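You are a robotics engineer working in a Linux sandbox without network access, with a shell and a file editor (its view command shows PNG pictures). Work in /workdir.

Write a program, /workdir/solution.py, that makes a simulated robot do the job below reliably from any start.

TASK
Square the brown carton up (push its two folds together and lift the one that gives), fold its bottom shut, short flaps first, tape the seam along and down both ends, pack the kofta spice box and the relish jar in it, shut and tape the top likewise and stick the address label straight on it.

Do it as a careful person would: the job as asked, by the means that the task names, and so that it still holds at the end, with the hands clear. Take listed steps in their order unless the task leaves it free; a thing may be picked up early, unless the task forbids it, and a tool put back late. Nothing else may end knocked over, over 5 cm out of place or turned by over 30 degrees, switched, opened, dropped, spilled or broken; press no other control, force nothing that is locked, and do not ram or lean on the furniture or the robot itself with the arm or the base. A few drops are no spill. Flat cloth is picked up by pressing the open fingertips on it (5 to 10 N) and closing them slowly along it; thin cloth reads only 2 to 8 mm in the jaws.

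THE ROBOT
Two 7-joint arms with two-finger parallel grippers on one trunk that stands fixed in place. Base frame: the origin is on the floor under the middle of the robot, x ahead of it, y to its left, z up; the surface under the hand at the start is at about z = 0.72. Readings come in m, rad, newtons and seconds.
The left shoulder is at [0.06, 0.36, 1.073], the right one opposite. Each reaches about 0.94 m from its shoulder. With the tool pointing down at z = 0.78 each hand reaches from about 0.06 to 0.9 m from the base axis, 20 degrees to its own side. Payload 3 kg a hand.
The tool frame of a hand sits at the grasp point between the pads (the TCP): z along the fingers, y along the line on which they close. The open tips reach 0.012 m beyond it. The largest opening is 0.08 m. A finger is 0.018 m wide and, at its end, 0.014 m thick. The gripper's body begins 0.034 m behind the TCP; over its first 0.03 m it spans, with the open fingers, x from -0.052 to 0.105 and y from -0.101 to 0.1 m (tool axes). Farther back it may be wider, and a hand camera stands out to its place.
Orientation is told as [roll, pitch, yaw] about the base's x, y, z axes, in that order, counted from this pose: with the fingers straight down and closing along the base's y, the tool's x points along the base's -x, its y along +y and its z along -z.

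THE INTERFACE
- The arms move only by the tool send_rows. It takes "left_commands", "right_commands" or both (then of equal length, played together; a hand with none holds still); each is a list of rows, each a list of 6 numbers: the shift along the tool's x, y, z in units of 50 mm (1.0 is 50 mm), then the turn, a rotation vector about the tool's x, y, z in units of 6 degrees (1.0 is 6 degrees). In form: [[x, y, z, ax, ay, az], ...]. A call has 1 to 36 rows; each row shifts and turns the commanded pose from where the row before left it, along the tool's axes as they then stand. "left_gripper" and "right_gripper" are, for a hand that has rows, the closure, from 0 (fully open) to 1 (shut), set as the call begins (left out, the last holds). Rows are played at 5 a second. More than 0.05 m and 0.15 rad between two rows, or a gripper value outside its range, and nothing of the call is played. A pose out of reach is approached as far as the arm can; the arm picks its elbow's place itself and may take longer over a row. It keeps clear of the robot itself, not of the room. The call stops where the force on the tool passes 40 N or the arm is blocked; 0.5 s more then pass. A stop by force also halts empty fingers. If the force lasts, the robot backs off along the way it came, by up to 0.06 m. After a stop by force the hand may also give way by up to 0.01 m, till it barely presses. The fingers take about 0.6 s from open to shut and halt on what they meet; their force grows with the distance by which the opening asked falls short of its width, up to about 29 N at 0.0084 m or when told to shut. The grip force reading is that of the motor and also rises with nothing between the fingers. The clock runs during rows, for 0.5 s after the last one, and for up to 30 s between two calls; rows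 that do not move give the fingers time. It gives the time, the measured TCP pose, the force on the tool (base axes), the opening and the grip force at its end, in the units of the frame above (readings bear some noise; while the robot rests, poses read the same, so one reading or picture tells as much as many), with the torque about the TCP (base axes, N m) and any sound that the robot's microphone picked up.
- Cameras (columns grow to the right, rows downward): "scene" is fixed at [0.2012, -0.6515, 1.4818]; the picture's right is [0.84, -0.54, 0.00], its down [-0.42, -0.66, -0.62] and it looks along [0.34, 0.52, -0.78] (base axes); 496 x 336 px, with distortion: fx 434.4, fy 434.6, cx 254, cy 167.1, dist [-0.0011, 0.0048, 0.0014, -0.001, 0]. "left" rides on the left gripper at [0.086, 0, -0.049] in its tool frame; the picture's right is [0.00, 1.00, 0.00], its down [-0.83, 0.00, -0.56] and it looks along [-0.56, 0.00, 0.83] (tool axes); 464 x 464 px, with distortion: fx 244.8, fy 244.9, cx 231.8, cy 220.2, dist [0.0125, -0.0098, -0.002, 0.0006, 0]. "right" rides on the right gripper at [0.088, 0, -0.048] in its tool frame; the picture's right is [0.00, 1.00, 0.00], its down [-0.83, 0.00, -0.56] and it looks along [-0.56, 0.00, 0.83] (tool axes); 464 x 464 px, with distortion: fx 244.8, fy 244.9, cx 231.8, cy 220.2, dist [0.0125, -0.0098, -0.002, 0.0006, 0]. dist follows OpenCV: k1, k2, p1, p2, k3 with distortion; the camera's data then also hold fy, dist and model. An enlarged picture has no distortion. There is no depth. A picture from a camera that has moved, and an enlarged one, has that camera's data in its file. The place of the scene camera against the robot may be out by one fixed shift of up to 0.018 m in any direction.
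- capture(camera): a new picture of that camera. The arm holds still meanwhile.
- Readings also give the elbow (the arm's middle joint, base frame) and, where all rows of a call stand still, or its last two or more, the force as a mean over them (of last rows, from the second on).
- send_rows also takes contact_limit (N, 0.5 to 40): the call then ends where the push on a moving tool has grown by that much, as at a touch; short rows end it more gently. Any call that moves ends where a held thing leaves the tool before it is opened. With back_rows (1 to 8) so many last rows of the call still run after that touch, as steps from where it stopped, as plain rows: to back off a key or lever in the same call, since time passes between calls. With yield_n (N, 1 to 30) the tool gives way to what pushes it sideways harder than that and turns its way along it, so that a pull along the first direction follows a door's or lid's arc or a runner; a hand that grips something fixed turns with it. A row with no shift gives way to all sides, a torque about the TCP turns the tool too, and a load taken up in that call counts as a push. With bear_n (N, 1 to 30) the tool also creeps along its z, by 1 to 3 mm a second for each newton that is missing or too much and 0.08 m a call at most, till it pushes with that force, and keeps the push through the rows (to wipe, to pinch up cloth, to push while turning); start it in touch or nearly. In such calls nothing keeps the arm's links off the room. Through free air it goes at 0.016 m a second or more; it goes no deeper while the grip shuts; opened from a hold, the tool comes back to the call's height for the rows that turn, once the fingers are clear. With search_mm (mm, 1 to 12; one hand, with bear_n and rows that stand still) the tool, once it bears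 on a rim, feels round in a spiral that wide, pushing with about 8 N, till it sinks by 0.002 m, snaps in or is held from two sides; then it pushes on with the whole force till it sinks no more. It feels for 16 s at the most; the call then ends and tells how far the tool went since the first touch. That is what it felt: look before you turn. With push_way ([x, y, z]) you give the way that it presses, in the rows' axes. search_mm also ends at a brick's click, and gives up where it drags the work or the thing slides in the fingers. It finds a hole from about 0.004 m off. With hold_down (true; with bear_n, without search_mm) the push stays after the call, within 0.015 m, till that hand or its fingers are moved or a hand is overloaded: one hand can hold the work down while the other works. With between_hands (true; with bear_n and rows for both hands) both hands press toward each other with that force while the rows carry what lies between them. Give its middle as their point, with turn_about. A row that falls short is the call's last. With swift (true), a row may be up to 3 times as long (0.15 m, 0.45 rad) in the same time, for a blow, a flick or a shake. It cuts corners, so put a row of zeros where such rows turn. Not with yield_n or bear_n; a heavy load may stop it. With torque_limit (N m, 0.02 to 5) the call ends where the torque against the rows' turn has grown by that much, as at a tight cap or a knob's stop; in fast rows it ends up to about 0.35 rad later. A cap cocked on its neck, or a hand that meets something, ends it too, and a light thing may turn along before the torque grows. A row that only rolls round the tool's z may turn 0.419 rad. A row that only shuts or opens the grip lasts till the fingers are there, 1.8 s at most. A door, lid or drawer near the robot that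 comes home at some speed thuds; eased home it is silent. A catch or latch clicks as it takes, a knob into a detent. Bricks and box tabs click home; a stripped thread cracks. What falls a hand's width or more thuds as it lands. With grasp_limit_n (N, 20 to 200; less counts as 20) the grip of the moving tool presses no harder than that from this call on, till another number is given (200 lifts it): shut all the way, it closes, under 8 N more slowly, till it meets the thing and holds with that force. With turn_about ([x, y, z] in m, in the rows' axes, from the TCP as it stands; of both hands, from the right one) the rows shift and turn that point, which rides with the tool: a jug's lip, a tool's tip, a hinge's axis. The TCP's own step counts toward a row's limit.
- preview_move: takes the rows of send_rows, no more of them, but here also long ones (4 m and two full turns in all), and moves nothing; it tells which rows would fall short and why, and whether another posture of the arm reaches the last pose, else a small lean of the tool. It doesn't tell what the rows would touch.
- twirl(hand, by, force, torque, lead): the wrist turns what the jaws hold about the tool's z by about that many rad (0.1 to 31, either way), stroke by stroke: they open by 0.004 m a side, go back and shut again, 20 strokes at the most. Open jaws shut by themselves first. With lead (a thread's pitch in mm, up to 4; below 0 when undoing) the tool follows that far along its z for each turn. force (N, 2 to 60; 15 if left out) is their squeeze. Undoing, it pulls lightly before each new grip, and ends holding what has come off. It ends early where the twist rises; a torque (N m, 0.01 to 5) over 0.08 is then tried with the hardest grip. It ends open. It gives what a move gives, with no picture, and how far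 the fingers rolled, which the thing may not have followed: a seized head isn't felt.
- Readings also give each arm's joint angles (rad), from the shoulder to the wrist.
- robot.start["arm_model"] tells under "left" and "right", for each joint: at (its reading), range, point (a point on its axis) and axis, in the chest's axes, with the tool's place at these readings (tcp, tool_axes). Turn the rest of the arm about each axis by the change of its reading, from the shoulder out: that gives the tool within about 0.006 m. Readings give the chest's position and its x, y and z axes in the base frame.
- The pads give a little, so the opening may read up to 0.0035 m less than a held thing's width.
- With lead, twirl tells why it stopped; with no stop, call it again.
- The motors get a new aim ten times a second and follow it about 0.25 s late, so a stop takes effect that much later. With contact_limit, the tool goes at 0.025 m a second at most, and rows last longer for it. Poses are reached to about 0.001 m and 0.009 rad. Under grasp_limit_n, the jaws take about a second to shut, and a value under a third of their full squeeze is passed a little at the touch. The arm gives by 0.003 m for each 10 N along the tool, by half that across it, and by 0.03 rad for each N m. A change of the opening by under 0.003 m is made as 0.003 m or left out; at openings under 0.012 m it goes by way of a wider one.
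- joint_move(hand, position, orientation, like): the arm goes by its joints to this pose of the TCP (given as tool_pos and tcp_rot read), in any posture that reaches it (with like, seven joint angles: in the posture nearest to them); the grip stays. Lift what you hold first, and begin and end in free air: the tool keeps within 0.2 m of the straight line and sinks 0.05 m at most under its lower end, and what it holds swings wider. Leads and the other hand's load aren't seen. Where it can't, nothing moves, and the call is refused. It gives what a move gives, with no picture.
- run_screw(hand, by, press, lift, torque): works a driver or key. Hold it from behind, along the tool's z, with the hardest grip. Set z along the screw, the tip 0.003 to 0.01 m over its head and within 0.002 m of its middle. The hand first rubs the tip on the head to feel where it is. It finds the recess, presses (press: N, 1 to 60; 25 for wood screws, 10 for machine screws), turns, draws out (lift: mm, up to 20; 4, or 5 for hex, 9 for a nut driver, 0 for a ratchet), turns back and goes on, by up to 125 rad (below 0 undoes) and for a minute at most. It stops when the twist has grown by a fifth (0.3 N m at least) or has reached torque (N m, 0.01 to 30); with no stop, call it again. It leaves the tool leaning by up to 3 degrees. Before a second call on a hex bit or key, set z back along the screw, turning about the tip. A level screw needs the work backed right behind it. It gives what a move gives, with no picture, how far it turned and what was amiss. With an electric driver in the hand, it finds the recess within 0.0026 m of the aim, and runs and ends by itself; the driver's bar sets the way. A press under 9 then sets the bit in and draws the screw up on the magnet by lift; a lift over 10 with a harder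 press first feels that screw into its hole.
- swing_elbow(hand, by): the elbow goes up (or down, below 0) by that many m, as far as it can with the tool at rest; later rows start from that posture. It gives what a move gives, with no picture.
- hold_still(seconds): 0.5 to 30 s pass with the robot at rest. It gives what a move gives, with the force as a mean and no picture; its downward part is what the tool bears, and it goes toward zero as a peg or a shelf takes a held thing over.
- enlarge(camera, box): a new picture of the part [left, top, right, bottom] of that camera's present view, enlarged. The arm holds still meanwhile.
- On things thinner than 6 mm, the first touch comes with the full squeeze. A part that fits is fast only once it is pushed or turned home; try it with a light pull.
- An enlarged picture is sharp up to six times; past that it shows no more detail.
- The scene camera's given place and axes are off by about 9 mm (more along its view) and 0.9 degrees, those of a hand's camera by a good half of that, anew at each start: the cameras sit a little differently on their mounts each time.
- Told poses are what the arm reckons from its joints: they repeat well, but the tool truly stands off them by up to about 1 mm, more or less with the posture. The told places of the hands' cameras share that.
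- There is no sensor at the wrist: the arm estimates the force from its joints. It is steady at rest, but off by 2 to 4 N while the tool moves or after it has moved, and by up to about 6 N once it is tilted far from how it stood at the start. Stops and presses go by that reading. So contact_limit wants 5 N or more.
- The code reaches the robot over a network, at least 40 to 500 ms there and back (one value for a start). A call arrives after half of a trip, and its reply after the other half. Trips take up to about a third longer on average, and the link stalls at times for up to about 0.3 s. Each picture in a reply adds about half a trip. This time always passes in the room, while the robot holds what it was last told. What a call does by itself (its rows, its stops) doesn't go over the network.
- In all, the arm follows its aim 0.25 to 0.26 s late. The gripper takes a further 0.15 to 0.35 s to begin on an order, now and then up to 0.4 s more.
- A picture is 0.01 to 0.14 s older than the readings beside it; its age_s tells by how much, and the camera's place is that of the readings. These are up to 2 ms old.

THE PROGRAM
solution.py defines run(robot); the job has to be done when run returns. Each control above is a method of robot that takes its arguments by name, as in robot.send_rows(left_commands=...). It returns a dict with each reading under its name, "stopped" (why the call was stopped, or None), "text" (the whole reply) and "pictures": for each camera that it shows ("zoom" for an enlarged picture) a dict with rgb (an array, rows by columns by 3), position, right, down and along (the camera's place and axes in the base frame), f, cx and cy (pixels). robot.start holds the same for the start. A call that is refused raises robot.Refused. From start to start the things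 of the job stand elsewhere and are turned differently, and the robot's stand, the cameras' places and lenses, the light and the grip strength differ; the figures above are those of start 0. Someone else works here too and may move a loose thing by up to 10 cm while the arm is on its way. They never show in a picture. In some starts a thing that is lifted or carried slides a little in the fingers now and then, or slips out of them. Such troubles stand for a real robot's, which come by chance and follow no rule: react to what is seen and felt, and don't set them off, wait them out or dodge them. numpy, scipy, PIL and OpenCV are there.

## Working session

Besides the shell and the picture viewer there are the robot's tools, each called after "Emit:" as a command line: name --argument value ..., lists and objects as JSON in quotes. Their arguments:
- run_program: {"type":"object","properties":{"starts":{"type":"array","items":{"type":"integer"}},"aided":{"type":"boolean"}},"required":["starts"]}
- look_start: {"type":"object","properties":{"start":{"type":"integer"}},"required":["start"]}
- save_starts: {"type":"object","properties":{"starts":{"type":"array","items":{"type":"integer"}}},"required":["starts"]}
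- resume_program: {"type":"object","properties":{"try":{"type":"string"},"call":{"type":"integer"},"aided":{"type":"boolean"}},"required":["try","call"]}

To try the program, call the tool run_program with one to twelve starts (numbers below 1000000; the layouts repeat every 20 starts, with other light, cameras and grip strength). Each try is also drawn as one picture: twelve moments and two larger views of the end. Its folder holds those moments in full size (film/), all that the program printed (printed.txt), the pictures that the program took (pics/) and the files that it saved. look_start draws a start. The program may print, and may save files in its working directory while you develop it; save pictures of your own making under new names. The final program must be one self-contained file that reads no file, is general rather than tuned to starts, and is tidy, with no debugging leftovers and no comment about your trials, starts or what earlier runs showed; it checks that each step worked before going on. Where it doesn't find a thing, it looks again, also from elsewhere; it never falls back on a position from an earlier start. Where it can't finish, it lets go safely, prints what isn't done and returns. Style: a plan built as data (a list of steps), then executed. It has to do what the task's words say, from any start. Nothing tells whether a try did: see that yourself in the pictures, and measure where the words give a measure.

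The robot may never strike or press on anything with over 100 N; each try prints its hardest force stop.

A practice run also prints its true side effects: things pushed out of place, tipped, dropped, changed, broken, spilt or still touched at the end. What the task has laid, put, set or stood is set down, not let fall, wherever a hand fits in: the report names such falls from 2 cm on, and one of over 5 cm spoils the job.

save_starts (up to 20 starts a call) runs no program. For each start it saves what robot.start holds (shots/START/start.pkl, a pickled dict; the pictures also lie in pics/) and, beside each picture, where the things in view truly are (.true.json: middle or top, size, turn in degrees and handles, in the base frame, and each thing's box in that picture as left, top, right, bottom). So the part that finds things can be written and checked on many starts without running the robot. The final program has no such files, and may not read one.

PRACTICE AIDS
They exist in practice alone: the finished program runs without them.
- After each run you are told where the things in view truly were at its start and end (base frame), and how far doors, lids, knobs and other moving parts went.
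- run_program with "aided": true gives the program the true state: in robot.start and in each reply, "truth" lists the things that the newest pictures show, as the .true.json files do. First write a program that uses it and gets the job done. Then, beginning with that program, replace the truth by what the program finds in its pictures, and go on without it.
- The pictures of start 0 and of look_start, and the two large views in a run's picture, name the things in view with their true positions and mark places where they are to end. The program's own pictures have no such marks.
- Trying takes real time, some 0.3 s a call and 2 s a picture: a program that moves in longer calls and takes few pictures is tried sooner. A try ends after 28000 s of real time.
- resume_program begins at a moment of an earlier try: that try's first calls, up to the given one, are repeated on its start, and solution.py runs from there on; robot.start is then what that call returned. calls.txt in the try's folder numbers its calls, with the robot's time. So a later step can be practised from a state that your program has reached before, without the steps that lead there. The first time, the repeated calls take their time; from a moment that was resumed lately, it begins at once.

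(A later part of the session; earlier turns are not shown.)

```bash
cd /workdir/dev; cat src/d_things.py src/e_arms.py
```

```text
# ---------------------------------------------------------------- shapes of the things

RIGHT_SIDE, FAR_END, LEFT_SIDE, NEAR_END = range(4)
LONG, SHORT = (RIGHT_SIDE, LEFT_SIDE), (FAR_END, NEAR_END)
OPEN, SHUT = (0, 0, 0, 0), (90, 90, 90, 90)      # flap angles, in that order
GUN_ROLLER = vec(0.1412, -0.0502, 0)             # gun axes: handle to nose, towards the blade, up when it lies
GUN_ROLL = vec(0.036, 0.009, 0)
GUN_HANDLE = ((-0.153, -0.019), (-0.0282, -0.0062), (-0.015, 0.015))
GUN_Z, ROLLER_RADIUS, HUB_RADIUS, ROLL_HALF = TABLE + 0.029, 0.0123, 0.037, 0.025
LEAFLET_WIDTH, LEAFLET_HEIGHT, LEAFLET_LEAN = 0.42, 0.32, 35


def hand_blocks(pose, opening=0.0, whole=True):
    """The gripper, and with `whole` its camera and wrist too, as boxes."""
    gap = opening / 2
    spans = [((-0.02, 0.02), (-0.102, 0.102), (-0.105 if whole else -0.06, -0.034))]
    for s in (-1, 1):
        spans += [((-0.01, 0.01), sorted((s * gap, s * (gap + 0.015))), (-0.008, TIP)),
                  ((-0.011, 0.011), sorted((s * (gap + 0.002), s * (gap + 0.027))), (-0.036, -0.008))]
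    if whole:
        spans += [((-0.052, -0.02), (-0.017, 0.017), (-0.08, -0.045)), ((0.078, 0.115), (-0.016, 0.016), (-0.083, -0.05)),
                  ((0.02, 0.09), (-0.01, 0.01), (-0.13, -0.083)), ((-0.046, 0.046), (-0.046, 0.046), (-0.27, -0.105)),
                  ((-0.03, 0.03), (-0.095, 0.095), (-0.158, -0.105))]
    return [Block.spanning(pose.p, pose.R, *span) for span in spans]


def tube_faces(origin, along, across, tube, shear, lower, upper):
    """Both faces of the four walls and eight flaps; the origin is the middle of the first wall's inner face."""
    slant = WIDTH * (along * cos(shear) + across * sin(shear))
    start = origin - along * LENGTH / 2
    ring = [start, start + along * LENGTH, start + along * LENGTH + slant, start + slant, start]
    sense = np.cross(along, across)
    faces = []
    for k in range(4):
        span = ring[k + 1] - ring[k]
        way = unit(span)
        out = np.cross(way, sense)
        half = HEIGHT / 2 - SHORT_DROP * (k % 2)
        gap = way * (0.003 if k % 2 else 0.001)
        middle = ring[k] + out * CARD / 2
        for side in (-CARD / 2, CARD / 2):
            faces.append(quad(middle + out * side - tube * half, span, tube * 2 * half))
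            for end, angle in ((-tube, lower[k]), (tube, upper[k])):
                normal = out * cos(angle) + end * sin(angle)
                faces.append(quad(middle + end * half + gap + normal * side, span - 2 * gap,
                                  FLAP * (end * cos(angle) - out * sin(angle))))
    return faces


def lying_faces(values):
    """The carton on a long wall: that wall's place, then how far it is opened."""
    place = Place(*values[:3])
    shear = values[3] if len(values) > 3 else 2.0
    return tube_faces(place.at(z=TABLE + CARD), place.along, Z, place.across, shear, OPEN, OPEN)


def standing_faces(values, rim):
    """The carton with its upper hinges at `rim`: place, angle between the walls, the four upper flaps."""
    place, shear = Place(*values[:3]), values[3]
    origin = place.at(-WIDTH / 2 * cos(shear), -WIDTH / 2 * sin(shear), rim - HEIGHT / 2)
    return tube_faces(origin, place.along, place.across, Z, shear, OPEN if rim == RIM_INVERTED else SHUT, values[4:8])


def label_faces(values, z=LABEL_Z):
    place = Place(*values[:3])
    return [quad(place.at(-LABEL_LENGTH / 2, -LABEL_WIDTH / 2, z), place.along * LABEL_LENGTH, place.across * LABEL_WIDTH)]


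def leaflet_faces(place):
    """The leaflet's foot, as it shows on a chart of the table."""
    return [quad(place.at(0, -LEAFLET_WIDTH / 2), place.across * LEAFLET_WIDTH, place.along * 0.08)]


def lid_faces(values):
    return [disc(vec(values[0], values[1], TABLE + JAR_HEIGHT), JAR_RADIUS - 0.001)]


def gun_faces(values):
    """The gun's red parts: handle and hub."""
    place = Place(*values)
    hub = disc(place.at(*GUN_ROLL[:2], GUN_Z + ROLL_HALF), HUB_RADIUS, 28)
    return Block.spanning(place.at(z=GUN_Z), place.axes, *GUN_HANDLE).faces() + [hub]


def blocks_of(name, place):
    """A thing on the table (of the carton, its flat state) as boxes to keep clear of."""
    if name == "carton":
        return [Block.standing(place, (-0.112, 0.262), (-0.127, 0.127), (0, 0.013))]
    if name == "jar":
        return [Block.standing(place.shifted(0, 0, yaw), (-0.026, 0.026), (-0.014, 0.014), (0, JAR_HEIGHT))
                for yaw in (0, 60, 120)]
    if name == "box":
        return [Block(place.at(z=TABLE + BOX_SIZE[2] / 2), place.axes, BOX_SIZE / 2)]
    if name == "gun":
        roll = place.shifted(*GUN_ROLL[:2])
        handle = Block.standing(place, *GUN_HANDLE[:2], (0, 0.045))
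        nose = Block.standing(place, (0.08, 0.155), (-0.063, -0.015), (0, 0.056))
        return [Block.standing(roll.shifted(0, 0, yaw), (-0.054, 0.054), (-0.023, 0.023), (0, 0.058))
                for yaw in (0, 45, 90, 135)] + [handle, nose]
    if name == "label":
        return [Block.standing(place, (-0.033, 0.086), (-0.06, 0.06), (0, 0.075)),
                Block.standing(place, (-0.057, -0.033), (-0.038, 0.038), (0.06, 0.076))]
    axes = turn(place.across, LEAFLET_LEAN) @ place.axes
    return [Block.spanning(place.at(), axes, (0, 0.05), (-LEAFLET_WIDTH / 2, LEAFLET_WIDTH / 2), (0, LEAFLET_HEIGHT))]


def standing_block(place, rim, splay):
    half = SIDE + FLAP * sin(max(0, splay))
    return Block.standing(place, (-END, END), (-half, half), (0, rim + FLAP - TABLE))


def block_faces(name, place):
    return [face for block in blocks_of(name, place) for face in block.faces()]


def card_contrast(view):
    return view.warmth, view.brown, view.neutral


def filled(mask, size):
    return cv2.morphologyEx(mask.astype(np.uint8), cv2.MORPH_CLOSE, np.ones((size, size), np.uint8)) > 0


def solid(mask):
    """The mask without its specks and thin lines."""
    return cv2.morphologyEx(mask.astype(np.uint8), cv2.MORPH_OPEN, np.ones((5, 5), np.uint8))


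LYING = Outline(lying_faces, card_contrast)
LABEL = Outline(label_faces, lambda v: (v.rgb.min(2), v.white, ~v.white))
JAR = Outline(lid_faces, lambda v: (v.rgb[..., 1] - v.rgb[..., 2], v.yellow, v.free))
BOX = Outline(lambda values: block_faces("box", Place(*values)), lambda v: (v.warmth, v.warm, v.neutral))
GUN = Outline(gun_faces, lambda v: (v.rgb[..., 0] - 2 * v.rgb[..., 1] + 0.8 * v.rgb[..., 2], v.red, ~v.red))


class Looks(NamedTuple):
    """How to search for a thing: its shape and colour, the level that shows it, the yaws it may have."""
    faces: Callable
    colour: Callable
    z: float
    yaws: range
    least_score: float
    outline: Outline = None


LOOKS = {
    "carton": Looks(lying_faces, lambda v: v.card, TABLE + 0.008, range(-140, -39, 4), 0.5, LYING),
    "label": Looks(label_faces, lambda v: filled(v.white, 7), LABEL_Z, range(-60, 61, 6), 0.45, LABEL),
    "leaflet": Looks(leaflet_faces, lambda v: filled(solid(v.pale & v.free), 61), TABLE + 0.01, range(-24, 25, 2), 0.3),
    "jar": Looks(lid_faces, lambda v: v.yellow, TABLE + JAR_HEIGHT - 0.003, range(1), 0.45, JAR),
    "box": Looks(BOX.faces, lambda v: filled(v.warm, 7), TABLE + 0.03, range(0, 180, 10), 0.45, BOX),
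    "gun": Looks(GUN.faces, lambda v: v.red, TABLE + 0.05, range(-180, 180, 5), 0.45, GUN),
}


def find(name, views, near=None, others=(), roughly=False):
    """The thing's place in the views, leaving the faces of other things aside; None if it isn't there."""
    looks = LOOKS[name]
    large = name in ("carton", "leaflet")
    span = 0.42 if large or name == "gun" else 0.2
    xs, ys = ((0.15, 1.05), (-0.95, 0.65)) if near is None else np.add.outer(near[:2], (-span, span))
    chart = Chart(xs, ys, 0.006 if large else 0.003)
    colour = chart.mean(views, lambda v: looks.colour(v) & ~v.silhouette(others, 1), looks.z)
    for _ in range(4):
        place, score = chart.best_place(colour, looks.faces, looks.yaws)
        if score < looks.least_score:
            break
        if roughly or looks.outline is None:
            return place
        values, found = fit_outline(views, looks.outline, place, (0.02, 0.02, 10), (7, 4, 2.5, 2.5))
        if found > 0.4:
            return Place(*values)
        colour[np.hypot(chart.grid[..., 0] - place.x, chart.grid[..., 1] - place.y) < 0.035] = 0
    return None


def fit_standing(views, rim, guess, shear, flaps):
    """Place, wall angle and upper flap angles of the standing carton, and how well they fit the views."""
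    outline = Outline(lambda values: standing_faces(values, rim), card_contrast)
    gains = [view.free * (2.0 * view.brown - 1) for view in views]
    ribs, levels = [view.ribbed for view in views], [view.level for view in views]

    def refined(values, *reaches):
        return fit_outline(views, outline, values, (0.02, 0.02, 8, 8 if shear < 85 else 1.5, 3, 3, 3, 3), reaches)

    def evidence(values, k):
        """How well the carton fills the brown in the views, and how much flap k's edge looks like a cut through the flutes."""
        faces = outline.faces(values)
        inner, outer = faces[6 * k + 2], faces[6 * k + 5]
        along = np.arange(0, np.linalg.norm(inner[3] - inner[2]), 0.0025)
        edge = ((inner[2] + outer[2]) / 2 + unit(inner[3] - inner[2]) * along[:, None])[None]
        total = 0.0
        for view, gain, rib, level in zip(views, gains, ribs, levels):
            slopes = np.nan_to_num(np.clip(np.gradient(view.sample(level, edge)[0]), -0.15, 0.15))
            flutes = abs((slopes * np.exp(2j * np.pi * along / FLUTE_PITCH)).mean())
            total += gain[view.silhouette(faces)].sum() / 4000 + np.nan_to_num(view.sample(rib, edge)).mean() + 10 * flutes
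        return total

    values = vec(*guess, shear, *flaps)
    for reaches in ((20, 12, 7, 4), (7, 4)):
        values, _ = refined(values, *reaches)
        for k in range(0 if flaps is SHUT else 4):
            values = max((np.where(np.arange(8) == 4 + k, angle, values) for angle in range(-70, 93, 2)),
                         key=partial(evidence, k=k))
    return refined(values, 5, 3, 2.5)


def tape_shows(views, carton, rim):
    """Whether tape, which has another hue than the card, lies all along the seam and down both ends."""
    def contrast(view, line):
        tape, card = ([np.nanmean(view.sample(hue, np.array([line + carton.across * a for a in offsets])), 0)
                       for hue in (view.redness, view.yellowness)] for offsets in ((-0.01, 0.01), (-0.05, 0.05)))
        return np.hypot(*np.nan_to_num(np.subtract(tape, card)))

    seam = np.linspace(carton.at(-0.1, 0, rim), carton.at(0.1, 0, rim), 40)
    ends = [np.linspace(carton.at(end * END, 0, rim - 0.008), carton.at(end * END, 0, rim - 0.035), 10) for end in (1, -1)]
    stretches = [np.max([contrast(view, seam) for view in views], 0), *map(contrast, views, ends)]
    return all((stretch > 0.04).mean() > 0.85 for stretch in stretches)


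def handle_in(view):
    """The width of the gun's handle, the row where it ends and how plainly, in a picture from the hand that holds it."""
    red = (view.redness > 0.22) & (view.yellowness < 0.45 * view.redness)
    _, parts = cv2.connectedComponents(solid(red))
    column = int(view.middle[0])
    fall = -gaussian_filter1d(view.level[340:-4, column - 12:column + 12].mean(1), 1.2, order=1, mode="nearest")
    return vec(((parts == parts[100, column]) & red)[20:60].sum(1).mean(), 340 + fall.argmax(), fall.max())


def has_slid(before, after):
    """Whether the handle lies otherwise in the fingers; its end may be out of view."""
    width, row, _ = np.abs(after - before)
    return width > 45 or (row > 7 and max(before[2], after[2]) > 0.027)


def interior(views, carton):
    """The inside of the upright carton, as each view shows it."""
    points = placed(Chart((-0.1, 0.1), (-0.07, 0.07), 0.002).grid, carton) + Z * (TABLE + 0.045)
    return np.log(np.array([[view.sample(channel, points) for channel in np.moveaxis(view.rgb, -1, 0)] for view in views]) + 0.05)


def changed_area(before, after):
    change = np.abs(np.nan_to_num(after - before)).max(1) > 0.33
    return max(cv2.erode(part.astype(np.uint8), np.ones((4, 4), np.uint8)).sum() for part in change) * 0.002 ** 2


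def find_table(views):
    """The table's front left corner, with `along` pointing away from the front edge."""
    chart = Chart((0.2, 0.8), (-0.7, 0.75), 0.004)
    grey = chart.mean(views, lambda v: v.table, TABLE)
    points, grey = chart.grid[np.isfinite(grey)], grey[np.isfinite(grey)]

    def sharpest_rise(positions, values):
        bins = ((positions - positions.min()) / chart.cell).astype(int)
        profile = np.bincount(bins, values) / np.maximum(np.bincount(bins), 20)
        rise = gaussian_filter1d(profile, 2, order=1, mode="nearest") * (np.cumsum(profile) < 8)
        return rise.max(), positions.min() + chart.cell * (rise.argmax() + 0.5)

    (_, front), yaw = max((sharpest_rise(points @ heading(yaw), grey), yaw) for yaw in np.arange(-12, 12.1, 0.5))
    strip = np.abs(points @ heading(yaw) - front - 0.16) < 0.14
    _, left = sharpest_rise(points[strip] @ heading(yaw - 90), grey[strip])
    return Place(*(heading(yaw) * front + heading(yaw - 90) * left)[:2], yaw)

# ---------------------------------------------------------------- the arms

CAMERA = Pose(vec(0.087, 0, -0.0485), turn(Y, -34.26) @ turn(Z, 90))      # in tool axes


def viewpoint(eye, target, yaw):
    """The hand pose that puts its camera at the eye, looking at the target."""
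    along = unit(target - eye)
    right = unit(heading(yaw + 90) - along * (heading(yaw + 90) @ along))
    R = np.column_stack([right, np.cross(along, right), along]) @ CAMERA.R.T
    return Pose(eye - R @ CAMERA.p, R)


def twist_and_lean(hand, pose):
    """A pose's yaw, counted within the wrist's range, and the lean that comes on top of it."""
    axis = np.cross(-Z, pose.R[:, 2])
    lean = axis * np.arctan2(np.linalg.norm(axis), -pose.R[2, 2]) / max(np.linalg.norm(axis), 1e-9)
    middle = yaw_of(pose.p - SHOULDER[hand]) + (45 if hand == "right" else -45)
    yaw = middle + wrap(yaw_of(-Rotation.from_rotvec(-lean).apply(pose.R[:, 0])) - middle)
    return yaw, turn(Z, -yaw) @ lean


def within_reach(hand, pose):
    arm = pose.wrist - SHOULDER[hand]
    return pose.moved(-unit(arm) * max(0, np.linalg.norm(arm) - 0.775))


def glide(hand, start, end, count=8):
    """Poses from start to end that turn the wrist the way round that it can go."""
    (yaw0, lean0), (yaw1, lean1) = twist_and_lean(hand, start), twist_and_lean(hand, end)
    poses = [Pose(start.p + (end.p - start.p) * t, turn(Z, yaw0 + (yaw1 - yaw0) * t)
                  @ Rotation.from_rotvec(lean0 + (lean1 - lean0) * t).as_matrix() @ FINGERS_DOWN)
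             for t in np.arange(1, count) / count]
    return [within_reach(hand, pose) for pose in poses] + [end]


class Arms:
    """Sends the hands along poses and keeps their latest readings."""

    def __init__(self, robot):
        self.robot, self.reply, self.heard = robot, robot.start, ""
        self.aim = {hand: self.pose(hand) for hand in HANDS}

    def pose(self, hand):
        R = Rotation.from_euler("xyz", self.reply[hand + "_tcp_rot"]).as_matrix() @ FINGERS_DOWN
        return Pose(vec(*self.reply[hand + "_tool_pos"]), R)

    def width(self, hand):
        return self.reply[hand + "_width"]

    def order(self, control, **arguments):
        try:
            self.reply = getattr(self.robot, control)(**arguments)
        except self.robot.Refused as refusal:
            self.aim = {hand: self.pose(hand) for hand in HANDS}
            raise Trouble(str(refusal)) from None

    def rows_for(self, paths, step, spin):
        rows = {hand: [] for hand in paths}
        for ends in zip(*paths.values()):
            legs = [(end.p - self.aim[hand].p, Rotation.from_matrix(self.aim[hand].R.T @ end.R).as_rotvec(degrees=True))
                    for hand, end in zip(paths, ends)]
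            count = int(max(max(np.linalg.norm(shift) / step, np.linalg.norm(twist) / spin) for shift, twist in legs)) + 1
            for hand, end, (shift, twist) in zip(paths, ends, legs):
                for k in range(count):
                    R = self.aim[hand].R @ Rotation.from_rotvec(twist * k / count, degrees=True).as_matrix()
                    rows[hand].append(np.concatenate([R.T @ shift / 0.05, twist / 6]) / count)
                self.aim[hand] = end
        return rows

    def follow(self, paths, grips, step=0.048, spin=8.4, rest=0, **options):
        """Plays the hands' paths together. True if a touch that was asked for ended them."""
        rows = {hand: np.array(own + [np.zeros(6)] * rest) for hand, own in self.rows_for(paths, step, spin).items()}
        options.update({hand + "_gripper": grip for hand, grip in zip(paths, grips) if grip is not None})
        for first in range(0, max(map(len, rows.values())), 36):
            commands = {hand + "_commands": own[first:first + 36].tolist() for hand, own in rows.items()}
            self.order("send_rows", **commands, **options)
            lines = self.reply["text"].splitlines()
            self.heard += " ".join(line for line in lines if line.startswith("heard"))
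            fault = self.reply["stopped"] or next((line for line in lines if "out of reach" in line), None)
            if fault:
                self.aim.update({hand: self.pose(hand) for hand in paths})
                if "as much as was asked" in fault:
                    return True
                raise Trouble(fault)
        return False

    def go(self, hand, *poses, grip=None, **options):
        return self.follow({hand: poses or [self.aim[hand]]}, [grip], **options)

    def go_both(self, *pairs, grips=(None, None), **options):
        """Each pair is a pose for the left hand and one for the right; None keeps a hand where it is."""
        paths = {hand: [self.aim[hand]] for hand in HANDS}
        for pair in pairs:
            for hand, pose in zip(HANDS, pair):
                paths[hand].append(paths[hand][-1] if pose is None else pose)
        return self.follow({hand: path[1:] for hand, path in paths.items()}, grips, **options)

    def fly(self, hand, pose, *then, **options):
        return self.go(hand, *glide(hand, self.aim[hand], pose), *then, **options)

    def fly_both(self, pair, *then, **options):
        glides = [glide(hand, self.aim[hand], pose) for hand, pose in zip(HANDS, pair)]
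        return self.go_both(*zip(*glides), *then, **options)

    def rise(self, *hands, height=1.03, **options):
        """Takes the hands (or both) straight up to the height, if they are under it."""
        low = [hand for hand in hands or HANDS if self.aim[hand].p[2] < height - 0.001]
        if low:
            self.follow({hand: [self.aim[hand].at_height(height)] for hand in low}, (), **options)

    def settle(self, hand):
        """Rows are steps from the robot's own aim; with the hand at rest in free air, this one is brought in line with it."""
        if np.linalg.norm(self.pose(hand).p - self.aim[hand].p) > 0.0018:
            self.aim[hand] = Pose(self.pose(hand).p, self.aim[hand].R)

    def twist(self, hand):
        """How far the upper arm is twisted, which happens bit by bit as the hand travels."""
        return abs(np.degrees(self.reply[hand + "_joint angles"][2]))

    def lift_elbow(self, hand, height):
        with suppress(Trouble):
            self.order("swing_elbow", hand=hand, by=height)

    def take_posture(self, hand, pose, joints):
        angles = Rotation.from_matrix(pose.R @ FINGERS_DOWN).as_euler("xyz")
        self.order("joint_move", hand=hand, position=pose.p.tolist(), orientation=angles.tolist(), like=joints)
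        self.aim[hand] = self.pose(hand)

    def picture(self, hand):
        return self.robot.capture(camera=hand)["pictures"][hand]
```

```bash
cd /workdir/dev; cat src/h_scene.py src/m_close.py
```

```text
# ---------------------------------------------------------------- what is where

KEEPER = {"carton": "right", "gun": "right", "leaflet": "right", "label": "left", "jar": "left", "box": "left"}
PARK = {"left": Pose(vec(0.40, 0.25, 1.08), hand_axes(heading(135))),
        "right": Pose(vec(0.45, -0.52, 1.08), hand_axes(heading(-135)))}
PARK_JOINTS = {"left": [0.31, -0.61, 0.0, 2.63, 0.0, 1.12, -0.47], "right": [-0.39, -0.39, 0.0, 2.45, 0.0, 1.08, -1.18]}
ASIDE = {"left": Pose(vec(0.3, 0.68, 1.1), hand_axes(-X)),                   # while the other hand works on its side
         "right": Pose(vec(0.16, -0.76, 1.08), hand_axes(heading(-170)))}


class Job:
    """The arms, and what their cameras have shown so far."""

    def __init__(self, robot):
        self.arms = Arms(robot)
        self.mounts = {hand: np.zeros(6) for hand in HANDS}
        self.greys = dict.fromkeys(HANDS)
        self.table = None
        self.places, self.shapes = {}, {}          # of the things on the table
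        self.spots = {}                            # where the carton is to be squared, stood up and worked on
        self.needed = None                         # points of the room that this takes
        self.rim = None                            # height of the carton's upper hinges, once it stands
        self.shear, self.flaps = 2.0, OPEN         # the angle between its walls, and those of its upper flaps
        self.inside = None                         # how it looked inside when the last thing had been packed
        self.seen_done = set()                     # the things found, the seams taped, the things packed, the label stuck
        self.gun_home = None                       # where the gun belongs, until it has been laid back
        self.gun_aside = 0.0                       # how far to the right of there it was last laid
        self.barred = []                           # grasps on the way to which the hand has met something
        self.label_in_hand = False
        self.held = None                           # what is held, by which hand, and a pose to set it down in

    @property
    def carton(self):
        return self.places["carton"]

    def flap(self, which):
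        return Flap.of(self.carton, self.rim, which, self.flaps[which])

    def note(self, name, place, shape=None):
        self.places[name], self.shapes[name] = place, shape or blocks_of(name, place)

    def blocks_besides(self, *names):
        return [block for name, shape in self.shapes.items() if name not in names for block in shape]

    def table_margin(self, points):
        """How far the points lie inside the table's front and left edges."""
        return (((points - self.table.at()) @ self.table.axes)[..., :2] * (1, -1)).min()

    def rightward(self, place, way):
        """The place, shifted to the right along the table's front edge."""
        return Place(*(place.at() - self.table.across * way)[:2], place.yaw)

    def park(self):
        """Takes the hands out of the way, true to their aim and with the elbows on top, where they keep clear of each other."""
        with suppress(Trouble):
            self.arms.rise()
            self.arms.fly_both([PARK[hand] for hand in HANDS])
        for hand in HANDS:
            with suppress(Trouble):
                self.untwist(hand)

    def untwist(self, hand):
        try:
            self.arms.take_posture(hand, PARK[hand], PARK_JOINTS[hand])
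        except Trouble:                            # it is easier from where the upper arm stands upright
            upright = SHOULDER[hand] + heading(yaw_of(PARK[hand].p - SHOULDER[hand])) * 0.47
            self.arms.fly(hand, Pose(upright, PARK[hand].R))
            self.arms.lift_elbow(hand, 0.2)
            self.arms.take_posture(hand, PARK[hand], PARK_JOINTS[hand])

    def look(self, hand):
        view = View(self.arms.picture(hand), self.mounts[hand], self.greys[hand])
        self.greys[hand] = view.grey
        self.arms.settle(hand)
        for each in HANDS:
            view.hide(hand_blocks(self.arms.pose(each), self.arms.width(each), whole=each != hand))
        return view

    def look_from(self, hand, pose):
        self.arms.fly(hand, pose, rest=1)
        return self.look(hand)

    def seek(self, name, views=(), near=None, roughly=False):
        """Finds a thing in the views; failing that, from one lookout after another."""
        hand = KEEPER[name]
        side = 1 if hand == "left" else -1
        lookouts = [viewpoint(vec(x, y * side - 0.1, 1.17), vec(x + 0.12, y * side - 0.1, TABLE), 0)
                    for x, y in ((0.36, 0.2), (0.58, 0.2), (0.55, 0.42), (0.36, 0.42))]
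        others = [face for block in self.blocks_besides(name) for face in block.faces()]
        place = find(name, views, near, others, roughly) if views else None
        for lookout in lookouts:
            if place is None:
                self.arms.rise()
                self.arms.fly_both([lookout if each == hand else PARK[each] for each in HANDS], rest=1)
                place = find(name, [self.look(hand)], None, others, roughly)
        require(place, f"the {name} is nowhere to be seen")
        self.note(name, place)
        return place

    def confirm(self, name, hand):
        """Places the thing more exactly from close by. If it has been moved, looks for it and gives up the move."""
        before = self.places[name]
        values, found = fit_outline([self.look(hand)], LOOKS[name].outline, before, (0.01, 0.01, 5), (20, 12, 7, 4, 2.5))
        if found < 0.25 or before.distance(Place(*values)) > 0.012:
            self.arms.rise(hand, rest=1)
            self.seek(name, [self.look(hand)], near=before)
            raise Trouble(f"the {name} is not where it was")
        self.note(name, Place(*values))

    def watch(self, target, yaws=(135, -105)):
        """A view of the target from either side."""
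        self.arms.rise(height=target[2] + 0.12)
        poses = [Pose(target + heading(yaw) * 0.17 + Z * 0.23, hand_axes(heading(yaw))) for yaw in yaws]
        self.arms.fly_both(list(map(within_reach, HANDS, poses)), grips=(int(self.label_in_hand), 0), rest=1)
        return [self.look(hand) for hand in HANDS]

    def measure_lying(self, guess, shear):
        """Places the carton that lies on its side, and finds how far it is opened."""
        views = self.watch(guess.at(z=TABLE + 0.17))
        values, found = max((fit_outline(views, LYING, (*guess, start), (0.03, 0.03, 10, 15), (20, 12, 7, 4, 2.5))
                             for start in (shear, 55, 20)), key=lambda fit: fit[1])
        require(found > 0.3, "the carton doesn't lie as expected")
        place, self.shear = Place(*values[:3]), values[3]
        self.note("carton", place, [Block.standing(place, (-0.115, 0.15), (-0.127, 0.127), (0, 0.16))])

    def measure_standing(self, flaps=None, guess=None, views=None):
        """Places the standing carton, and finds the angles of its walls and upper flaps. Returns the views."""
        guess, flaps = guess or self.carton, self.flaps if flaps is None else flaps
        views = views or self.watch(guess.at(z=self.rim))
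        values, found = fit_standing(views, self.rim, guess, self.shear, flaps)
        if found < 0.5:
            chart = Chart(guess.x + vec(-0.3, 0.3), guess.y + vec(-0.3, 0.3), 0.005)
            rough, _ = chart.best_place(chart.mean(views, lambda v: v.card, self.rim - 0.02) ** 2,
                                        lambda p: [quad(p.at(-END, -SIDE), p.along * 2 * END, p.across * 2 * SIDE)],
                                        guess.yaw + np.arange(-40, 41, 8))
            values, found = max((values, found), fit_standing(views, self.rim, rough, self.shear, flaps), key=lambda fit: fit[1])
        require(found > 0.3, "the carton doesn't stand as expected")
        place, self.shear, self.flaps = Place(*values[:3]), values[3], values[4:]
        self.note("carton", place, [standing_block(place, self.rim, -min(self.flaps))])
        return views

    def find_carton(self):
        if self.rim:
            self.measure_standing(SHUT if self.rim in self.seen_done else None)
        elif self.shear > 6:
            self.measure_lying(self.carton, self.shear)
        else:
            middle = self.carton.at(0.075)
            middle[0] = min(middle[0], 0.68)
            self.arms.rise()
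            self.seek("carton", [self.look_from("right", viewpoint(middle + vec(-0.11, 0, 0.36), middle, 0))], near=self.carton)


def survey(job):
    """Finds all things, and from several views of two of them, how the cameras sit on their mounts."""
    arms = job.arms
    job.shapes.clear()
    job.greys = dict.fromkeys(HANDS)
    arms.fly_both([viewpoint(vec(0.42, y, 1.2), vec(0.56, y, TABLE), 0) for y in (0.12, -0.4)], grips=(0, 0), rest=1)
    views = {hand: [job.look(hand)] for hand in HANDS}
    carton = job.seek("carton", views["left"] + views["right"], roughly=True)
    label = job.seek("label", views["left"], roughly=True)
    for hand, side, target in (("right", 1, carton.at(0.075)), ("left", -1, (carton.at(-0.1) + label.at()) / 2)):
        target[0] = min(target[0], 0.66)
        for yaw, offset in ((0, vec(-0.12, 0.02, 0.33)), (90, vec(-0.03, -0.11, 0.36)), (160, vec(0.06, -0.05, 0.36))):
            views[hand].append(job.look_from(hand, viewpoint(target + offset * (1, side, 1), target, yaw * side)))
        arms.fly(hand, PARK[hand])
        job.mounts[hand] = fit_mount(views[hand], [(LYING, carton), (LABEL, label)])
    job.table = find_table(views["left"] + views["right"])
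    for name in ("carton", "label", "gun", "leaflet", "jar", "box"):
        job.seek(name, views["left"] + views["right"] if name == "leaflet" else views[KEEPER[name]])
    job.seen_done.add("survey")

# ---------------------------------------------------------------- steps: flaps and tape

def fold_by_edge(job, hand, flap):
    """Takes a long flap by its edge and folds it flat; the push is mostly downward, so the carton stays put."""
    arms, start = job.arms, min(flap.angle, 55)

    def on_edge(angle, push=0.0015):
        return flap.on_edge(angle, hand_axes(flap.out, lean=np.interp(angle, (-20, 0, 60), (33, 25, 35))), push)

    arms.fly(hand, on_edge(start, -0.008).raised(0.05), on_edge(start, -0.008), grip=1, step=0.03, rest=1)
    arms.go(hand, on_edge(start), step=0.005, rest=2)
    arms.go(hand, *map(on_edge, np.arange(start + 3, 60, 3)), step=0.005)
    arms.go(hand, *[flap.on_face(angle, radius, hand_axes(flap.out, lean=38))
                    for angle, radius in ((65, 0.062), (75, 0.05), (85, 0.045), (92, 0.042))], step=0.006, rest=2)


def fold_long_flaps(job):
    """The left hand holds the short flaps down while the right folds one long flap; then it folds the other."""
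    arms, carton = job.arms, job.carton
    left, right = job.flap(LEFT_SIDE), job.flap(RIGHT_SIDE)
    holding = tip_at(carton.at(0, 0.03, job.rim - 0.008), hand_axes(carton.across, lean=12))
    waiting = Pose(right.hinge + right.out * 0.08 + Z * 0.17, hand_axes(right.out, lean=25))
    arms.fly_both([holding.raised(0.14), waiting], grips=(0, 1))
    if left.angle < 25:
        arms.go("left", holding.raised(0.06), step=0.03)
        arms.go("left", holding, step=0.006, rest=2)
        fold_by_edge(job, "right", right)
        arms.go("left", holding.raised(0.04), holding.raised(0.13), step=0.02)
        fold_by_edge(job, "left", left)
    else:
        fold_by_edge(job, "left", left)
        fold_by_edge(job, "right", right)
    arms.go_both([arms.aim[hand].moved(Z * 0.09 + flap.out * 0.02) for hand, flap in zip(HANDS, (left, right))], step=0.015)
    job.measure_standing((45, 85, 45, 85))


def hold_seam(job, along):
    """The left fingers, one on each long flap, press them flat."""
    pose = astride_seam(job.carton, job.rim, along)
    job.arms.fly("left", pose.moved(Z * 0.11 + job.carton.across * 0.03), pose.raised(0.055), grip=0)
    job.arms.go("left", pose, step=0.006, rest=1)


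def way_to_give(job):
    """How far to the right of its home the gun is to lie, so that the hands can turn the carton over."""
    room = job.carton.at(z=0) + working_room(job.carton.yaw)
    return max(GUN_ASIDE, key=lambda way: min(clearance(room, blocks_of("gun", job.rightward(job.gun_home, way))), 0.025))


def lay_gun_back(job, spare=0.0):
    """Takes the gun off the carton sideways and carries it back, low over the table but for the height to spare."""
    arms, (_, _, rest) = job.arms, job.held
    start, carton = arms.aim["right"].raised(spare), job.carton
    along, across, _ = (start.p - carton.at()) @ carton.axes
    way_out = max(0, 0.15 + across)
    beside = start.moved(-carton.across * way_out - carton.along * np.clip(along, 0, way_out))
    arms.go("right", start, beside, *[pose.raised(spare) for pose in skimming(beside, rest)], step=0.035, spin=6)
    set_down(job, rest)


def tape_seam(job):
    """Runs the gun up the far end, along the seam and down the near end, cuts the tape and lays the gun back."""
    arms, carton = job.arms, job.carton
    aside = Pose(carton.at(0, 0.26, job.rim + 0.17), hand_axes(carton.across))
    wall, top = END + ROLLER_RADIUS, CARD / 2 + ROLLER_RADIUS

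    def roll(*ways, **options):
        arms.go("right", *[gun_on(carton, job.rim, *way) for way in ways], **options)

    arms.fly_both([astride_seam(carton, job.rim, -0.09).moved(Z * 0.17 + carton.across * 0.06), PARK["right"]], grips=(0, None))
    grasp = take(job, "gun", "right", moving_grasps)
    job.gun_home = job.gun_home or job.rightward(job.places["gun"], -job.gun_aside)
    job.gun_aside = way_to_give(job) if job.rim == RIM_INVERTED else 0.0
    resting = job.rightward(job.gun_home, job.gun_aside)
    job.held = ("gun", "right", moving_grasps("gun", resting)[0])
    handle = handle_in(job.look("right"))
    above = gun_on(carton, job.rim, wall + 0.015, 0.04, 84)
    beside = above.moved(-(carton.across + carton.along) * 0.16)
    arms.go("right", grasp.raised(0.003), *skimming(grasp, beside), step=0.035, spin=6)
    hold_seam(job, -0.09)
    for pose in (beside, above):
        arms.go("right", pose, step=0.035, rest=1)
        require(not has_slid(handle, handle_in(job.look("right"))), "the gun has slid in the fingers")
    arms.lift_elbow("right", 0.1)

    roll((wall + 0.012, -0.06, 84), step=0.02)
    roll((wall - 0.009, -0.06, 84), (wall - 0.011, -0.04, 78), (wall - 0.013, -0.02, 74), (wall - 0.014, -0.005, 74),
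         step=0.004, rest=1)
    roll((wall + 0.004, 0, 76), (wall, 0.021, 82), (0.102, 0.021, 85), step=0.005)
    roll((0.102, top - 0.002, 85), (0.082, top - 0.003, 85), step=0.003, rest=1)
    arms.go("left", arms.aim["left"].raised(0.08))
    arms.fly("left", aside)
    roll((0.078, top - 0.004, 60), (0.07, top - 0.005, 50), step=0.005, spin=4)
    roll((0, top - 0.005, 50), (-0.085, top - 0.005, 42), step=0.008)
    hold_seam(job, 0.05)
    roll((-0.11, top - 0.004, 40), (-0.124, top - 0.003, 40), (-0.132, 0.003, 40), (-0.132, -0.008, 40), step=0.004)
    roll((0.006 - wall, -0.006, 38), (0.011 - wall, -0.03, 35), (0.016 - wall, -0.058, 33), step=0.005)
    arms.heard = ""
    roll((0.008 - wall, -0.058, 46), (0.001 - wall, -0.058, 57), spin=3, rest=2)
    roll((-wall - 0.02, -0.058, 50), step=0.015)
    if "snap" not in arms.heard:
        roll((-wall - 0.02, 0.05, 50), step=0.015)
    arms.go("left", arms.aim["left"].raised(0.12), step=0.03)
    lay_gun_back(job)
    job.note("gun", resting)
    job.gun_home = None
    views = job.watch(carton.at(z=job.rim), (carton.yaw + 28, carton.yaw - 140))
    job.measure_standing(SHUT, views=views)
    require(tape_shows(views, job.carton, job.rim), "the tape doesn't lie as it should")
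    job.seen_done.add(job.rim)


def splay_long_flaps(job):
    """Bends the long flaps outward, to make way for the hand that packs."""
    arms = job.arms
    flaps = job.flap(LEFT_SIDE), job.flap(RIGHT_SIDE)

    def inside(angle, gap=0.0):
        return [flap.on_face(angle, 0.062, hand_axes(flap.out, lean=15), -1, gap) for flap in flaps]

    start = max(flap.angle for flap in flaps)
    arms.fly_both([pose.raised(0.06) for pose in inside(start, 0.012)], grips=(1, 1), rest=2)
    arms.go_both(inside(start, 0.012), step=0.03)
    arms.go_both(*map(inside, np.linspace(start, -100, 11)), step=0.008, rest=1)
    arms.go_both(*map(inside, (-80, -60, -40)), step=0.025)
    job.inside = interior(job.measure_standing((-50, 0, -50, 0)), job.carton)


def fold_short_flap(job, hand, which):
    """One hand folds a short top flap in, past level, so that it springs back no farther than half way."""
    arms, flap = job.arms, job.flap(which)
    camera_way, start = job.carton.across * (1 if hand == "left" else -1), flap.angle

    def folding(angle, push=0.0015):
        R = turn(np.cross(Z, camera_way), -8) @ hand_axes(camera_way, flap.out, np.clip(90 - angle, 0, 25))
        radius = np.interp(angle, (105, 120), (0.062, 0.052))
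        return flap.on_edge(angle, R, push) if angle < 66 else flap.on_face(angle, radius, R)

    arms.fly_both([folding(start, -0.008).raised(0.07) if each == hand else PARK[each] for each in HANDS], grips=(1, 1))
    arms.go(hand, folding(start, -0.008), step=0.03, rest=1)
    arms.go(hand, folding(start), step=0.005, rest=2)
    arms.go(hand, *map(folding, np.linspace(start, 120, 40)), step=0.006, rest=2)
    arms.go(hand, *map(folding, (100, 80)), folding(50, -0.01), folding(50, -0.01).raised(0.08), step=0.02)
    job.measure_standing(np.where(np.arange(4) == which, 62, job.flaps))


def raise_long_flaps(job):
    """Both hands stand the splayed long flaps up again."""
    arms = job.arms
    flaps = job.flap(LEFT_SIDE), job.flap(RIGHT_SIDE)

    def outside(angle, gap=0.0):
        return [flap.beside_edge(angle, gap) for flap in flaps]

    start = min(flap.angle for flap in flaps)
    arms.fly_both([pose.raised(0.1) for pose in outside(start, 0.016)], outside(start, 0.016), grips=(1, 1))
    arms.go_both(*map(outside, np.linspace(start, 5, 12)), step=0.007, rest=2)
    arms.go_both(outside(-20), outside(-40), step=0.02)
    job.measure_standing((-16, 62, -16, 62))
```

```bash
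cd /workdir/dev; cat src/j_room.py src/y_plan.py
```

```text
# ---------------------------------------------------------------- steps: making room

def choose_spots(job):
    """Picks the places where the carton is squared, stood up and worked on: in reach and clear of what must stay."""
    fixed = job.blocks_besides("carton", "jar", "box")
    lasting = job.blocks_besides("carton", "jar", "box", "gun") + blocks_of("gun", job.rightward(job.places["gun"], max(GUN_ASIDE)))
    flat, sweep, sheet = job.carton, squaring_room(), sheet_room(Place(0, 0))

    def way_room(place):
        return clearance(placed(sheet, place), fixed)

    def for_squaring(place):
        left, right = zip(*[squaring(drifted(place, angle), angle, 0) for angle in (2, 90, 137)])
        pinches = down_to_roof(place.shifted(DRIFT), 88)
        pinches += lifted_by_roof(pinches[-1], place)
        reach = min(reach_margin("left", [*left[:2], *pinches]), reach_margin("right", right) - 0.018)
        support = job.table_margin(np.array([place.at(along, -HEIGHT / 2) for along in (-0.12, 0.27)])) - 0.02
        way = max(map(way_room, corners_between(flat, place))) + 0.008
        effort = 0.03 * place.distance(flat) + 0.0003 * abs(place.yaw - flat.yaw)
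        return min(clearance(placed(sweep, place), fixed), reach, support, way, 0.015) - effort

    def for_standing(place):
        reach = reach_margin("left", [stood_down(place).raised(0.05), astride_corners(place, 70, 0.025)[0]])
        support = job.table_margin(place.at()) - 0.14
        return min(clearance(placed(stand, place), fixed), reach, support, 0.025) - 0.02 * place.distance(work)

    def for_working(place):
        reach = min(reach_margin("right", taping_extremes(place, RIM_INVERTED) + taping_extremes(place, RIM_UPRIGHT)),
                    reach_margin("left", [astride_seam(place, RIM_INVERTED, 0.05).raised(0.13)]))
        support = job.table_margin(place.at()) - 0.12
        room = clearance(place.at(z=0) + rooms[place.yaw], lasting)
        handle = np.linalg.norm((place.at(-0.332) - SHOULDER["right"])[:2]) - 0.11
        packing = 0.57 - np.linalg.norm((place.at() - SHOULDER["right"])[:2])
        return min(room, reach, support, handle, packing, 0.02) - 0.0004 * place.yaw - 0.02 * abs(place.y + 0.16)

    rooms, stand = {yaw: working_room(yaw) for yaw in (15, 20, 25, 30)}, standing_room()
    work = max((Place(*p) for p in product(np.arange(0.45, 0.6, 0.01), np.arange(-0.25, -0.07, 0.015), rooms)), key=for_working)
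    upend = max((Place(x, y, -90) for x, y in product(np.arange(0.44, 0.62, 0.02), np.arange(-0.24, 0, 0.02))), key=for_standing)
    shifts = product(np.arange(-8, 9) * 0.015, np.arange(-12, 4) * 0.015, (0, np.clip(-90 - flat.yaw, -12, 12)))
    square = max((flat.shifted(*shift) for shift in shifts), key=for_squaring)
    corner = max(corners_between(flat, square), key=way_room)
    job.spots = {"flat": flat, "corner": corner, "square": square, "stand": upend, "work": work}
    job.needed = underside(sheet_room(flat, corner), placed(sweep, square), placed(stand, upend), work.at(z=0) + rooms[work.yaw])


def grasp_margin(job, name, hand, pose, blocks):
    """The room and reach that a hand has to spare when it takes the thing in that pose."""
    reach = reach_margin(hand, [pose, pose.raised(0.2)])
    margin = reach if reach < -0.01 else min(reach, 0.025, clearance(hand_points([pose], OPENING[name]), blocks))
    return margin - 0.015 * sum(pose.unlikeness(other) < 0.2 for other in job.barred)


def best_grasp(job, name, hand, poses):
    """The easiest of the poses, and its margin."""
    margins = [grasp_margin(job, name, hand, pose, job.blocks_besides(name)) for pose in poses]
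    efforts = [0.00004 * abs(twist_and_lean(hand, pose)[0] - (60 if hand == "right" else -70))
               + 0.1 * np.linalg.norm(pose.p - job.places[name].at()) for pose in poses]
    best = np.argmax(np.subtract(margins, efforts))
    return poses[best], margins[best]


def open_carton(job):
    return standing_block(job.carton if job.rim == RIM_UPRIGHT else job.spots["work"], RIM_UPRIGHT, 50)


def handy(job, name, place):
    """The margin with which the right hand can take the thing from that place when the carton stands open."""
    blocks = job.blocks_besides(name, "box", "carton") + [open_carton(job)]
    poses = packing_grasps(name, place)[::2 if name == "jar" else 1]
    return max(grasp_margin(job, name, "right", pose, blocks) for pose in poses)


def take(job, name, hand, grasps):
    """Looks at the thing from just above and shuts the fingers on it. Returns the grasp."""
    arms = job.arms
    pose, margin = best_grasp(job, name, hand, grasps(name, job.places[name]))
    require(margin > -0.008, f"the {hand} hand can't get at the {name}")
    arms.rise(hand)
    arms.fly(hand, pose.at_height(1.03), pose.raised(0.14), grip=1 - OPENING[name] / 0.08, rest=1)
    for height in (0.06, 0.0):
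        job.confirm(name, hand)
        pose = min(grasps(name, job.places[name]), key=pose.unlikeness)
        if arms.go(hand, pose.raised(height), rest=1, **({} if height else {"contact_limit": 12})):
            job.barred.append(pose)
            raise Trouble(f"the hand met something on its way down to the {name}")
    job.held = (name, hand, pose)
    arms.go(hand, grip=1, rest=4)
    del job.shapes[name]
    require(abs(arms.width(hand) - THICKNESS[name]) < 0.007, f"the {name} is not properly between the fingers")
    return pose


def still_held(job):
    name, hand, _ = job.held
    return job.arms.width(hand) > max(THICKNESS[name] - 0.007, 0.0012)


def release(job):
    (name, hand, _), job.held = job.held, None
    job.arms.go(hand, grip=1 - OPENING[name] / 0.08, rest=4)


def set_down(job, pose):
    """Lowers what is held until it stands, and lets go."""
    arms, (name, hand, _) = job.arms, job.held
    job.held = (name, hand, pose)
    if arms.aim[hand].p[2] > pose.p[2] + 0.04:
        arms.go(hand, pose.raised(0.035), step=0.03)
    with suppress(Trouble):
        arms.go(hand, pose.raised(-0.002), step=0.003, contact_limit=8)
    release(job)


def leeway(job, blocks):
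    """How far the blocks keep from the room that the carton takes until it stands."""
    return 0.05 if job.rim else clearance(job.needed, blocks)


def relocate(job, name):
    """Moves the jar or the box out of the way, if possible to where the right hand gets at it."""
    arms, others = job.arms, job.blocks_besides(name)
    fellow = job.places["box" if name == "jar" else "jar"]

    def freedom(place):
        points = np.concatenate([block.points(0.03) for block in blocks_of(name, place)])
        return min(leeway(job, blocks_of(name, place)), clearance(points, others), job.table_margin(points) - 0.005,
                   place.distance(fellow) - 0.09, 0.025)

    def releases(spot):
        turns = [turn(Z, spot.yaw - start.yaw + yaw) for yaw in range(0, 360, 60 if name == "jar" else 180)]
        return [Pose(spot.at() + T @ (grasp.p - start.at()), T @ grasp.R) for T in turns]

    def worth(spot):
        room = max(grasp_margin(job, name, hand, pose, others + [open_carton(job)]) for pose in releases(spot))
        apart = min(spot.distance(fellow), 0.16)
        return 3 * min(room, 0.012) + np.clip(handy(job, name, spot), 0, 0.02) + 0.1 * apart - 0.02 * spot.distance(start)

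    yaws = (0,) if name == "jar" else (0, 45, 90, 135)
    spots = [Place(*p) for p in product(np.arange(0.34, 0.72, 0.03), np.arange(0.0, 0.46, 0.03), yaws)]
    spots = [spot for spot in spots if freedom(spot) > 0.02] or [max(spots, key=freedom)]
    hand = max(HANDS, key=lambda hand: min(best_grasp(job, name, hand, moving_grasps(name, job.places[name]))[1], 0.006))
    arms.rise()
    arms.fly_both([PARK["left"] if hand == "left" else ASIDE["left"], PARK["right"]])
    grasp = take(job, name, hand, moving_grasps)
    start = job.places[name]
    spot = max(spots, key=worth)
    pose, _ = best_grasp(job, name, hand, releases(spot))
    lift = 0.095 if clearance(hand_points(glide(hand, grasp, pose), 0.08) + Z * 0.04, job.shapes["carton"]) > 0.01 else 0.21
    arms.go(hand, grasp.raised(0.008), grasp.raised(0.024), grasp.raised(lift), step=0.03)
    arms.fly(hand, pose.raised(lift), step=0.035)
    job.places[name] = spot
    set_down(job, pose)
    arms.go(hand, pose.raised(0.14), rest=1)
    job.seek(name, [job.look(hand)], near=spot)
    arms.rise(hand)


def misplaced(job, name):
    """Whether the thing stands in the way, or where it can't be taken for packing."""
    return leeway(job, job.shapes[name]) < 0.012 or handy(job, name, job.places[name]) < 0.006


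def arrange(job, name):
    """Moves the thing if it is misplaced; before the box, the jar if that stands close to it."""
    if name == "box" and misplaced(job, "box") and job.places["jar"].distance(job.places["box"]) < 0.125:
        relocate(job, "jar")
    if misplaced(job, name):
        relocate(job, name)


def room_is_clear(job):
    planned = job.spots and min(job.carton.distance(job.spots[spot]) for spot in ("flat", "square")) < 0.03
    return job.shear > 6 or planned and min(leeway(job, job.shapes[name]) for name in ("jar", "box")) > 0.006


def clear_room(job):
    """Decides where the work is to be done, and puts the jar and the box aside where needed."""
    choose_spots(job)
    arrange(job, "jar")
    arrange(job, "box")
    job.arms.fly_both([PARK[hand] for hand in HANDS])

# ---------------------------------------------------------------- the plan

class Step(NamedTuple):
    name: str
    action: Callable
    done: Callable          # tells from the latest pictures whether the step has worked
    back: int = 0           # how many earlier steps are checked again before another try
    tries: int = 3


def seen(what):
    return lambda job: what in job.seen_done


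def at_spot(job, spot, shift, twist):
    return job.carton.distance(job.spots[spot]) < shift and abs(job.carton.yaw - job.spots[spot].yaw) < twist


def folded(flaps, least=-90, most=135):
    return lambda job: all(least < job.flaps[which] < most for which in flaps)


def ready_to_shut(job):
    return folded(LONG, -25)(job) and (folded(SHORT, 45)(job) or job.flaps[list(LONG)].max() > 25)


PLAN = [
    Step("look over the table", survey, seen("survey")),
    Step("make room", clear_room, room_is_clear, tries=6),
    Step("lay the flat carton clear", slide_flat, lambda job: job.shear > 6 or at_spot(job, "square", 0.008, 4), 1, 5),
    Step("square the carton up", square_up, lambda job: job.shear > 60, 2, 4),
    Step("stand it bottom up", stand_up, lambda job: job.rim, 1),
    Step("true its corners", true_up, lambda job: job.shear > 88.5, tries=6),
    Step("fold the bottom's short flaps", fold_short_flaps_together, folded(SHORT, 50), 1, 4),
    Step("turn it for taping", turn_to_work, lambda job: at_spot(job, "work", 0.015, 6) or folded(LONG, 20)(job)),
    Step("fold the bottom's long flaps", fold_long_flaps, folded(LONG, 25), 1),
    Step("tape the bottom", tape_seam, seen(RIM_INVERTED), tries=7),
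    Step("turn it upright", turn_over, lambda job: job.rim == RIM_UPRIGHT),
    Step("spread the top open", splay_long_flaps, folded(LONG, most=-42)),
    Step("pack the spice box", partial(pack, name="box", side=1), seen("box"), tries=5),
    Step("pack the relish jar", partial(pack, name="jar", side=-1), seen("jar"), tries=5),
    Step("fold the top's far short flap", partial(fold_short_flap, hand="right", which=FAR_END), folded([FAR_END], 50)),
    Step("fold the top's near short flap", partial(fold_short_flap, hand="left", which=NEAR_END), folded([NEAR_END], 50)),
    Step("raise the top's long flaps", raise_long_flaps, ready_to_shut, 5),
    Step("fold the top's long flaps", fold_long_flaps, folded(LONG, 25), 1),
    Step("tape the top", tape_seam, seen(RIM_UPRIGHT), tries=7),
    Step("make room for labelling", push_aside, lambda job: max(labelling_shift(job)) < 0.015),
    Step("peel the label off", peel_label, lambda job: job.label_in_hand, tries=4),
    Step("lay the label on the lid", lay_label, lambda job: not job.label_in_hand, tries=2),
    Step("press the label on", press_label, seen("label"), tries=2),
]


def put_back(job):
    """Sets down what is still held, where it was to go."""
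    arms, (name, hand, rest) = job.arms, job.held
    if not still_held(job):
        release(job)
    elif name == "gun" and np.linalg.norm(arms.aim[hand].p - rest.p) > 0.02:
        lay_gun_back(job, spare=0.09)
    else:
        if arms.aim[hand].p[2] > rest.p[2] + 0.05:
            arms.rise(hand, height=0.98)
            arms.fly(hand, rest.at_height(0.98), step=0.035, spin=6)
        set_down(job, rest)


def let_go(job):
    """Empties the hands, at worst right where they are, and takes them up."""
    arms = job.arms
    for _ in range(3):
        with suppress(Trouble):
            if job.held:
                put_back(job)
    if job.held:
        _, hand, rest = job.held
        with suppress(Trouble):
            arms.go(hand, arms.aim[hand].at_height(rest.p[2]), contact_limit=8)
        release(job)
    for hand in HANDS:
        with suppress(Trouble):
            arms.rise(hand)
    for hand in HANDS:
        with suppress(Trouble):
            if arms.aim[hand].p[2] < 1.0:                 # it couldn't go straight up
                arms.go(hand, arms.aim[hand].moved(heading(yaw_of(PARK[hand].p - arms.aim[hand].p)) * 0.05))
                arms.rise(hand)


def take_stock(job):
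    """Lets go, and looks where the carton is now, and whatever else has been in the hands."""
    let_go(job)
    if "survey" in job.seen_done:
        job.park()
        job.find_carton()
        for name in set(job.places) - set(job.shapes) - job.seen_done:
            if job.inside is None or name == "gun" or not now_inside(job, name):
                job.seek(name)


def perform(job, step):
    try:
        if max(map(job.arms.twist, HANDS)) > 25:
            job.park()
        step.action(job)
    except TROUBLES as trouble:
        print(f"Trouble on trying to {step.name}: {trouble}")
        try:
            take_stock(job)
        except TROUBLES:
            take_stock(job)


def run(robot):
    job, number, tried = Job(robot), 0, Counter()
    try:
        while number < len(PLAN):
            step = PLAN[number]
            if step.done(job):
                number += 1
                continue
            tried[number] += 1
            require(tried[number] <= step.tries, "it doesn't work")
            perform(job, step)
            if not step.done(job):
                number -= step.back
        print("The carton is packed, taped and labelled.")
    except TROUBLES as trouble:
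        let_go(job)
        print(f"Stopped, as {trouble}. Not done:", "; ".join(step.name for step in PLAN[number:]))
```

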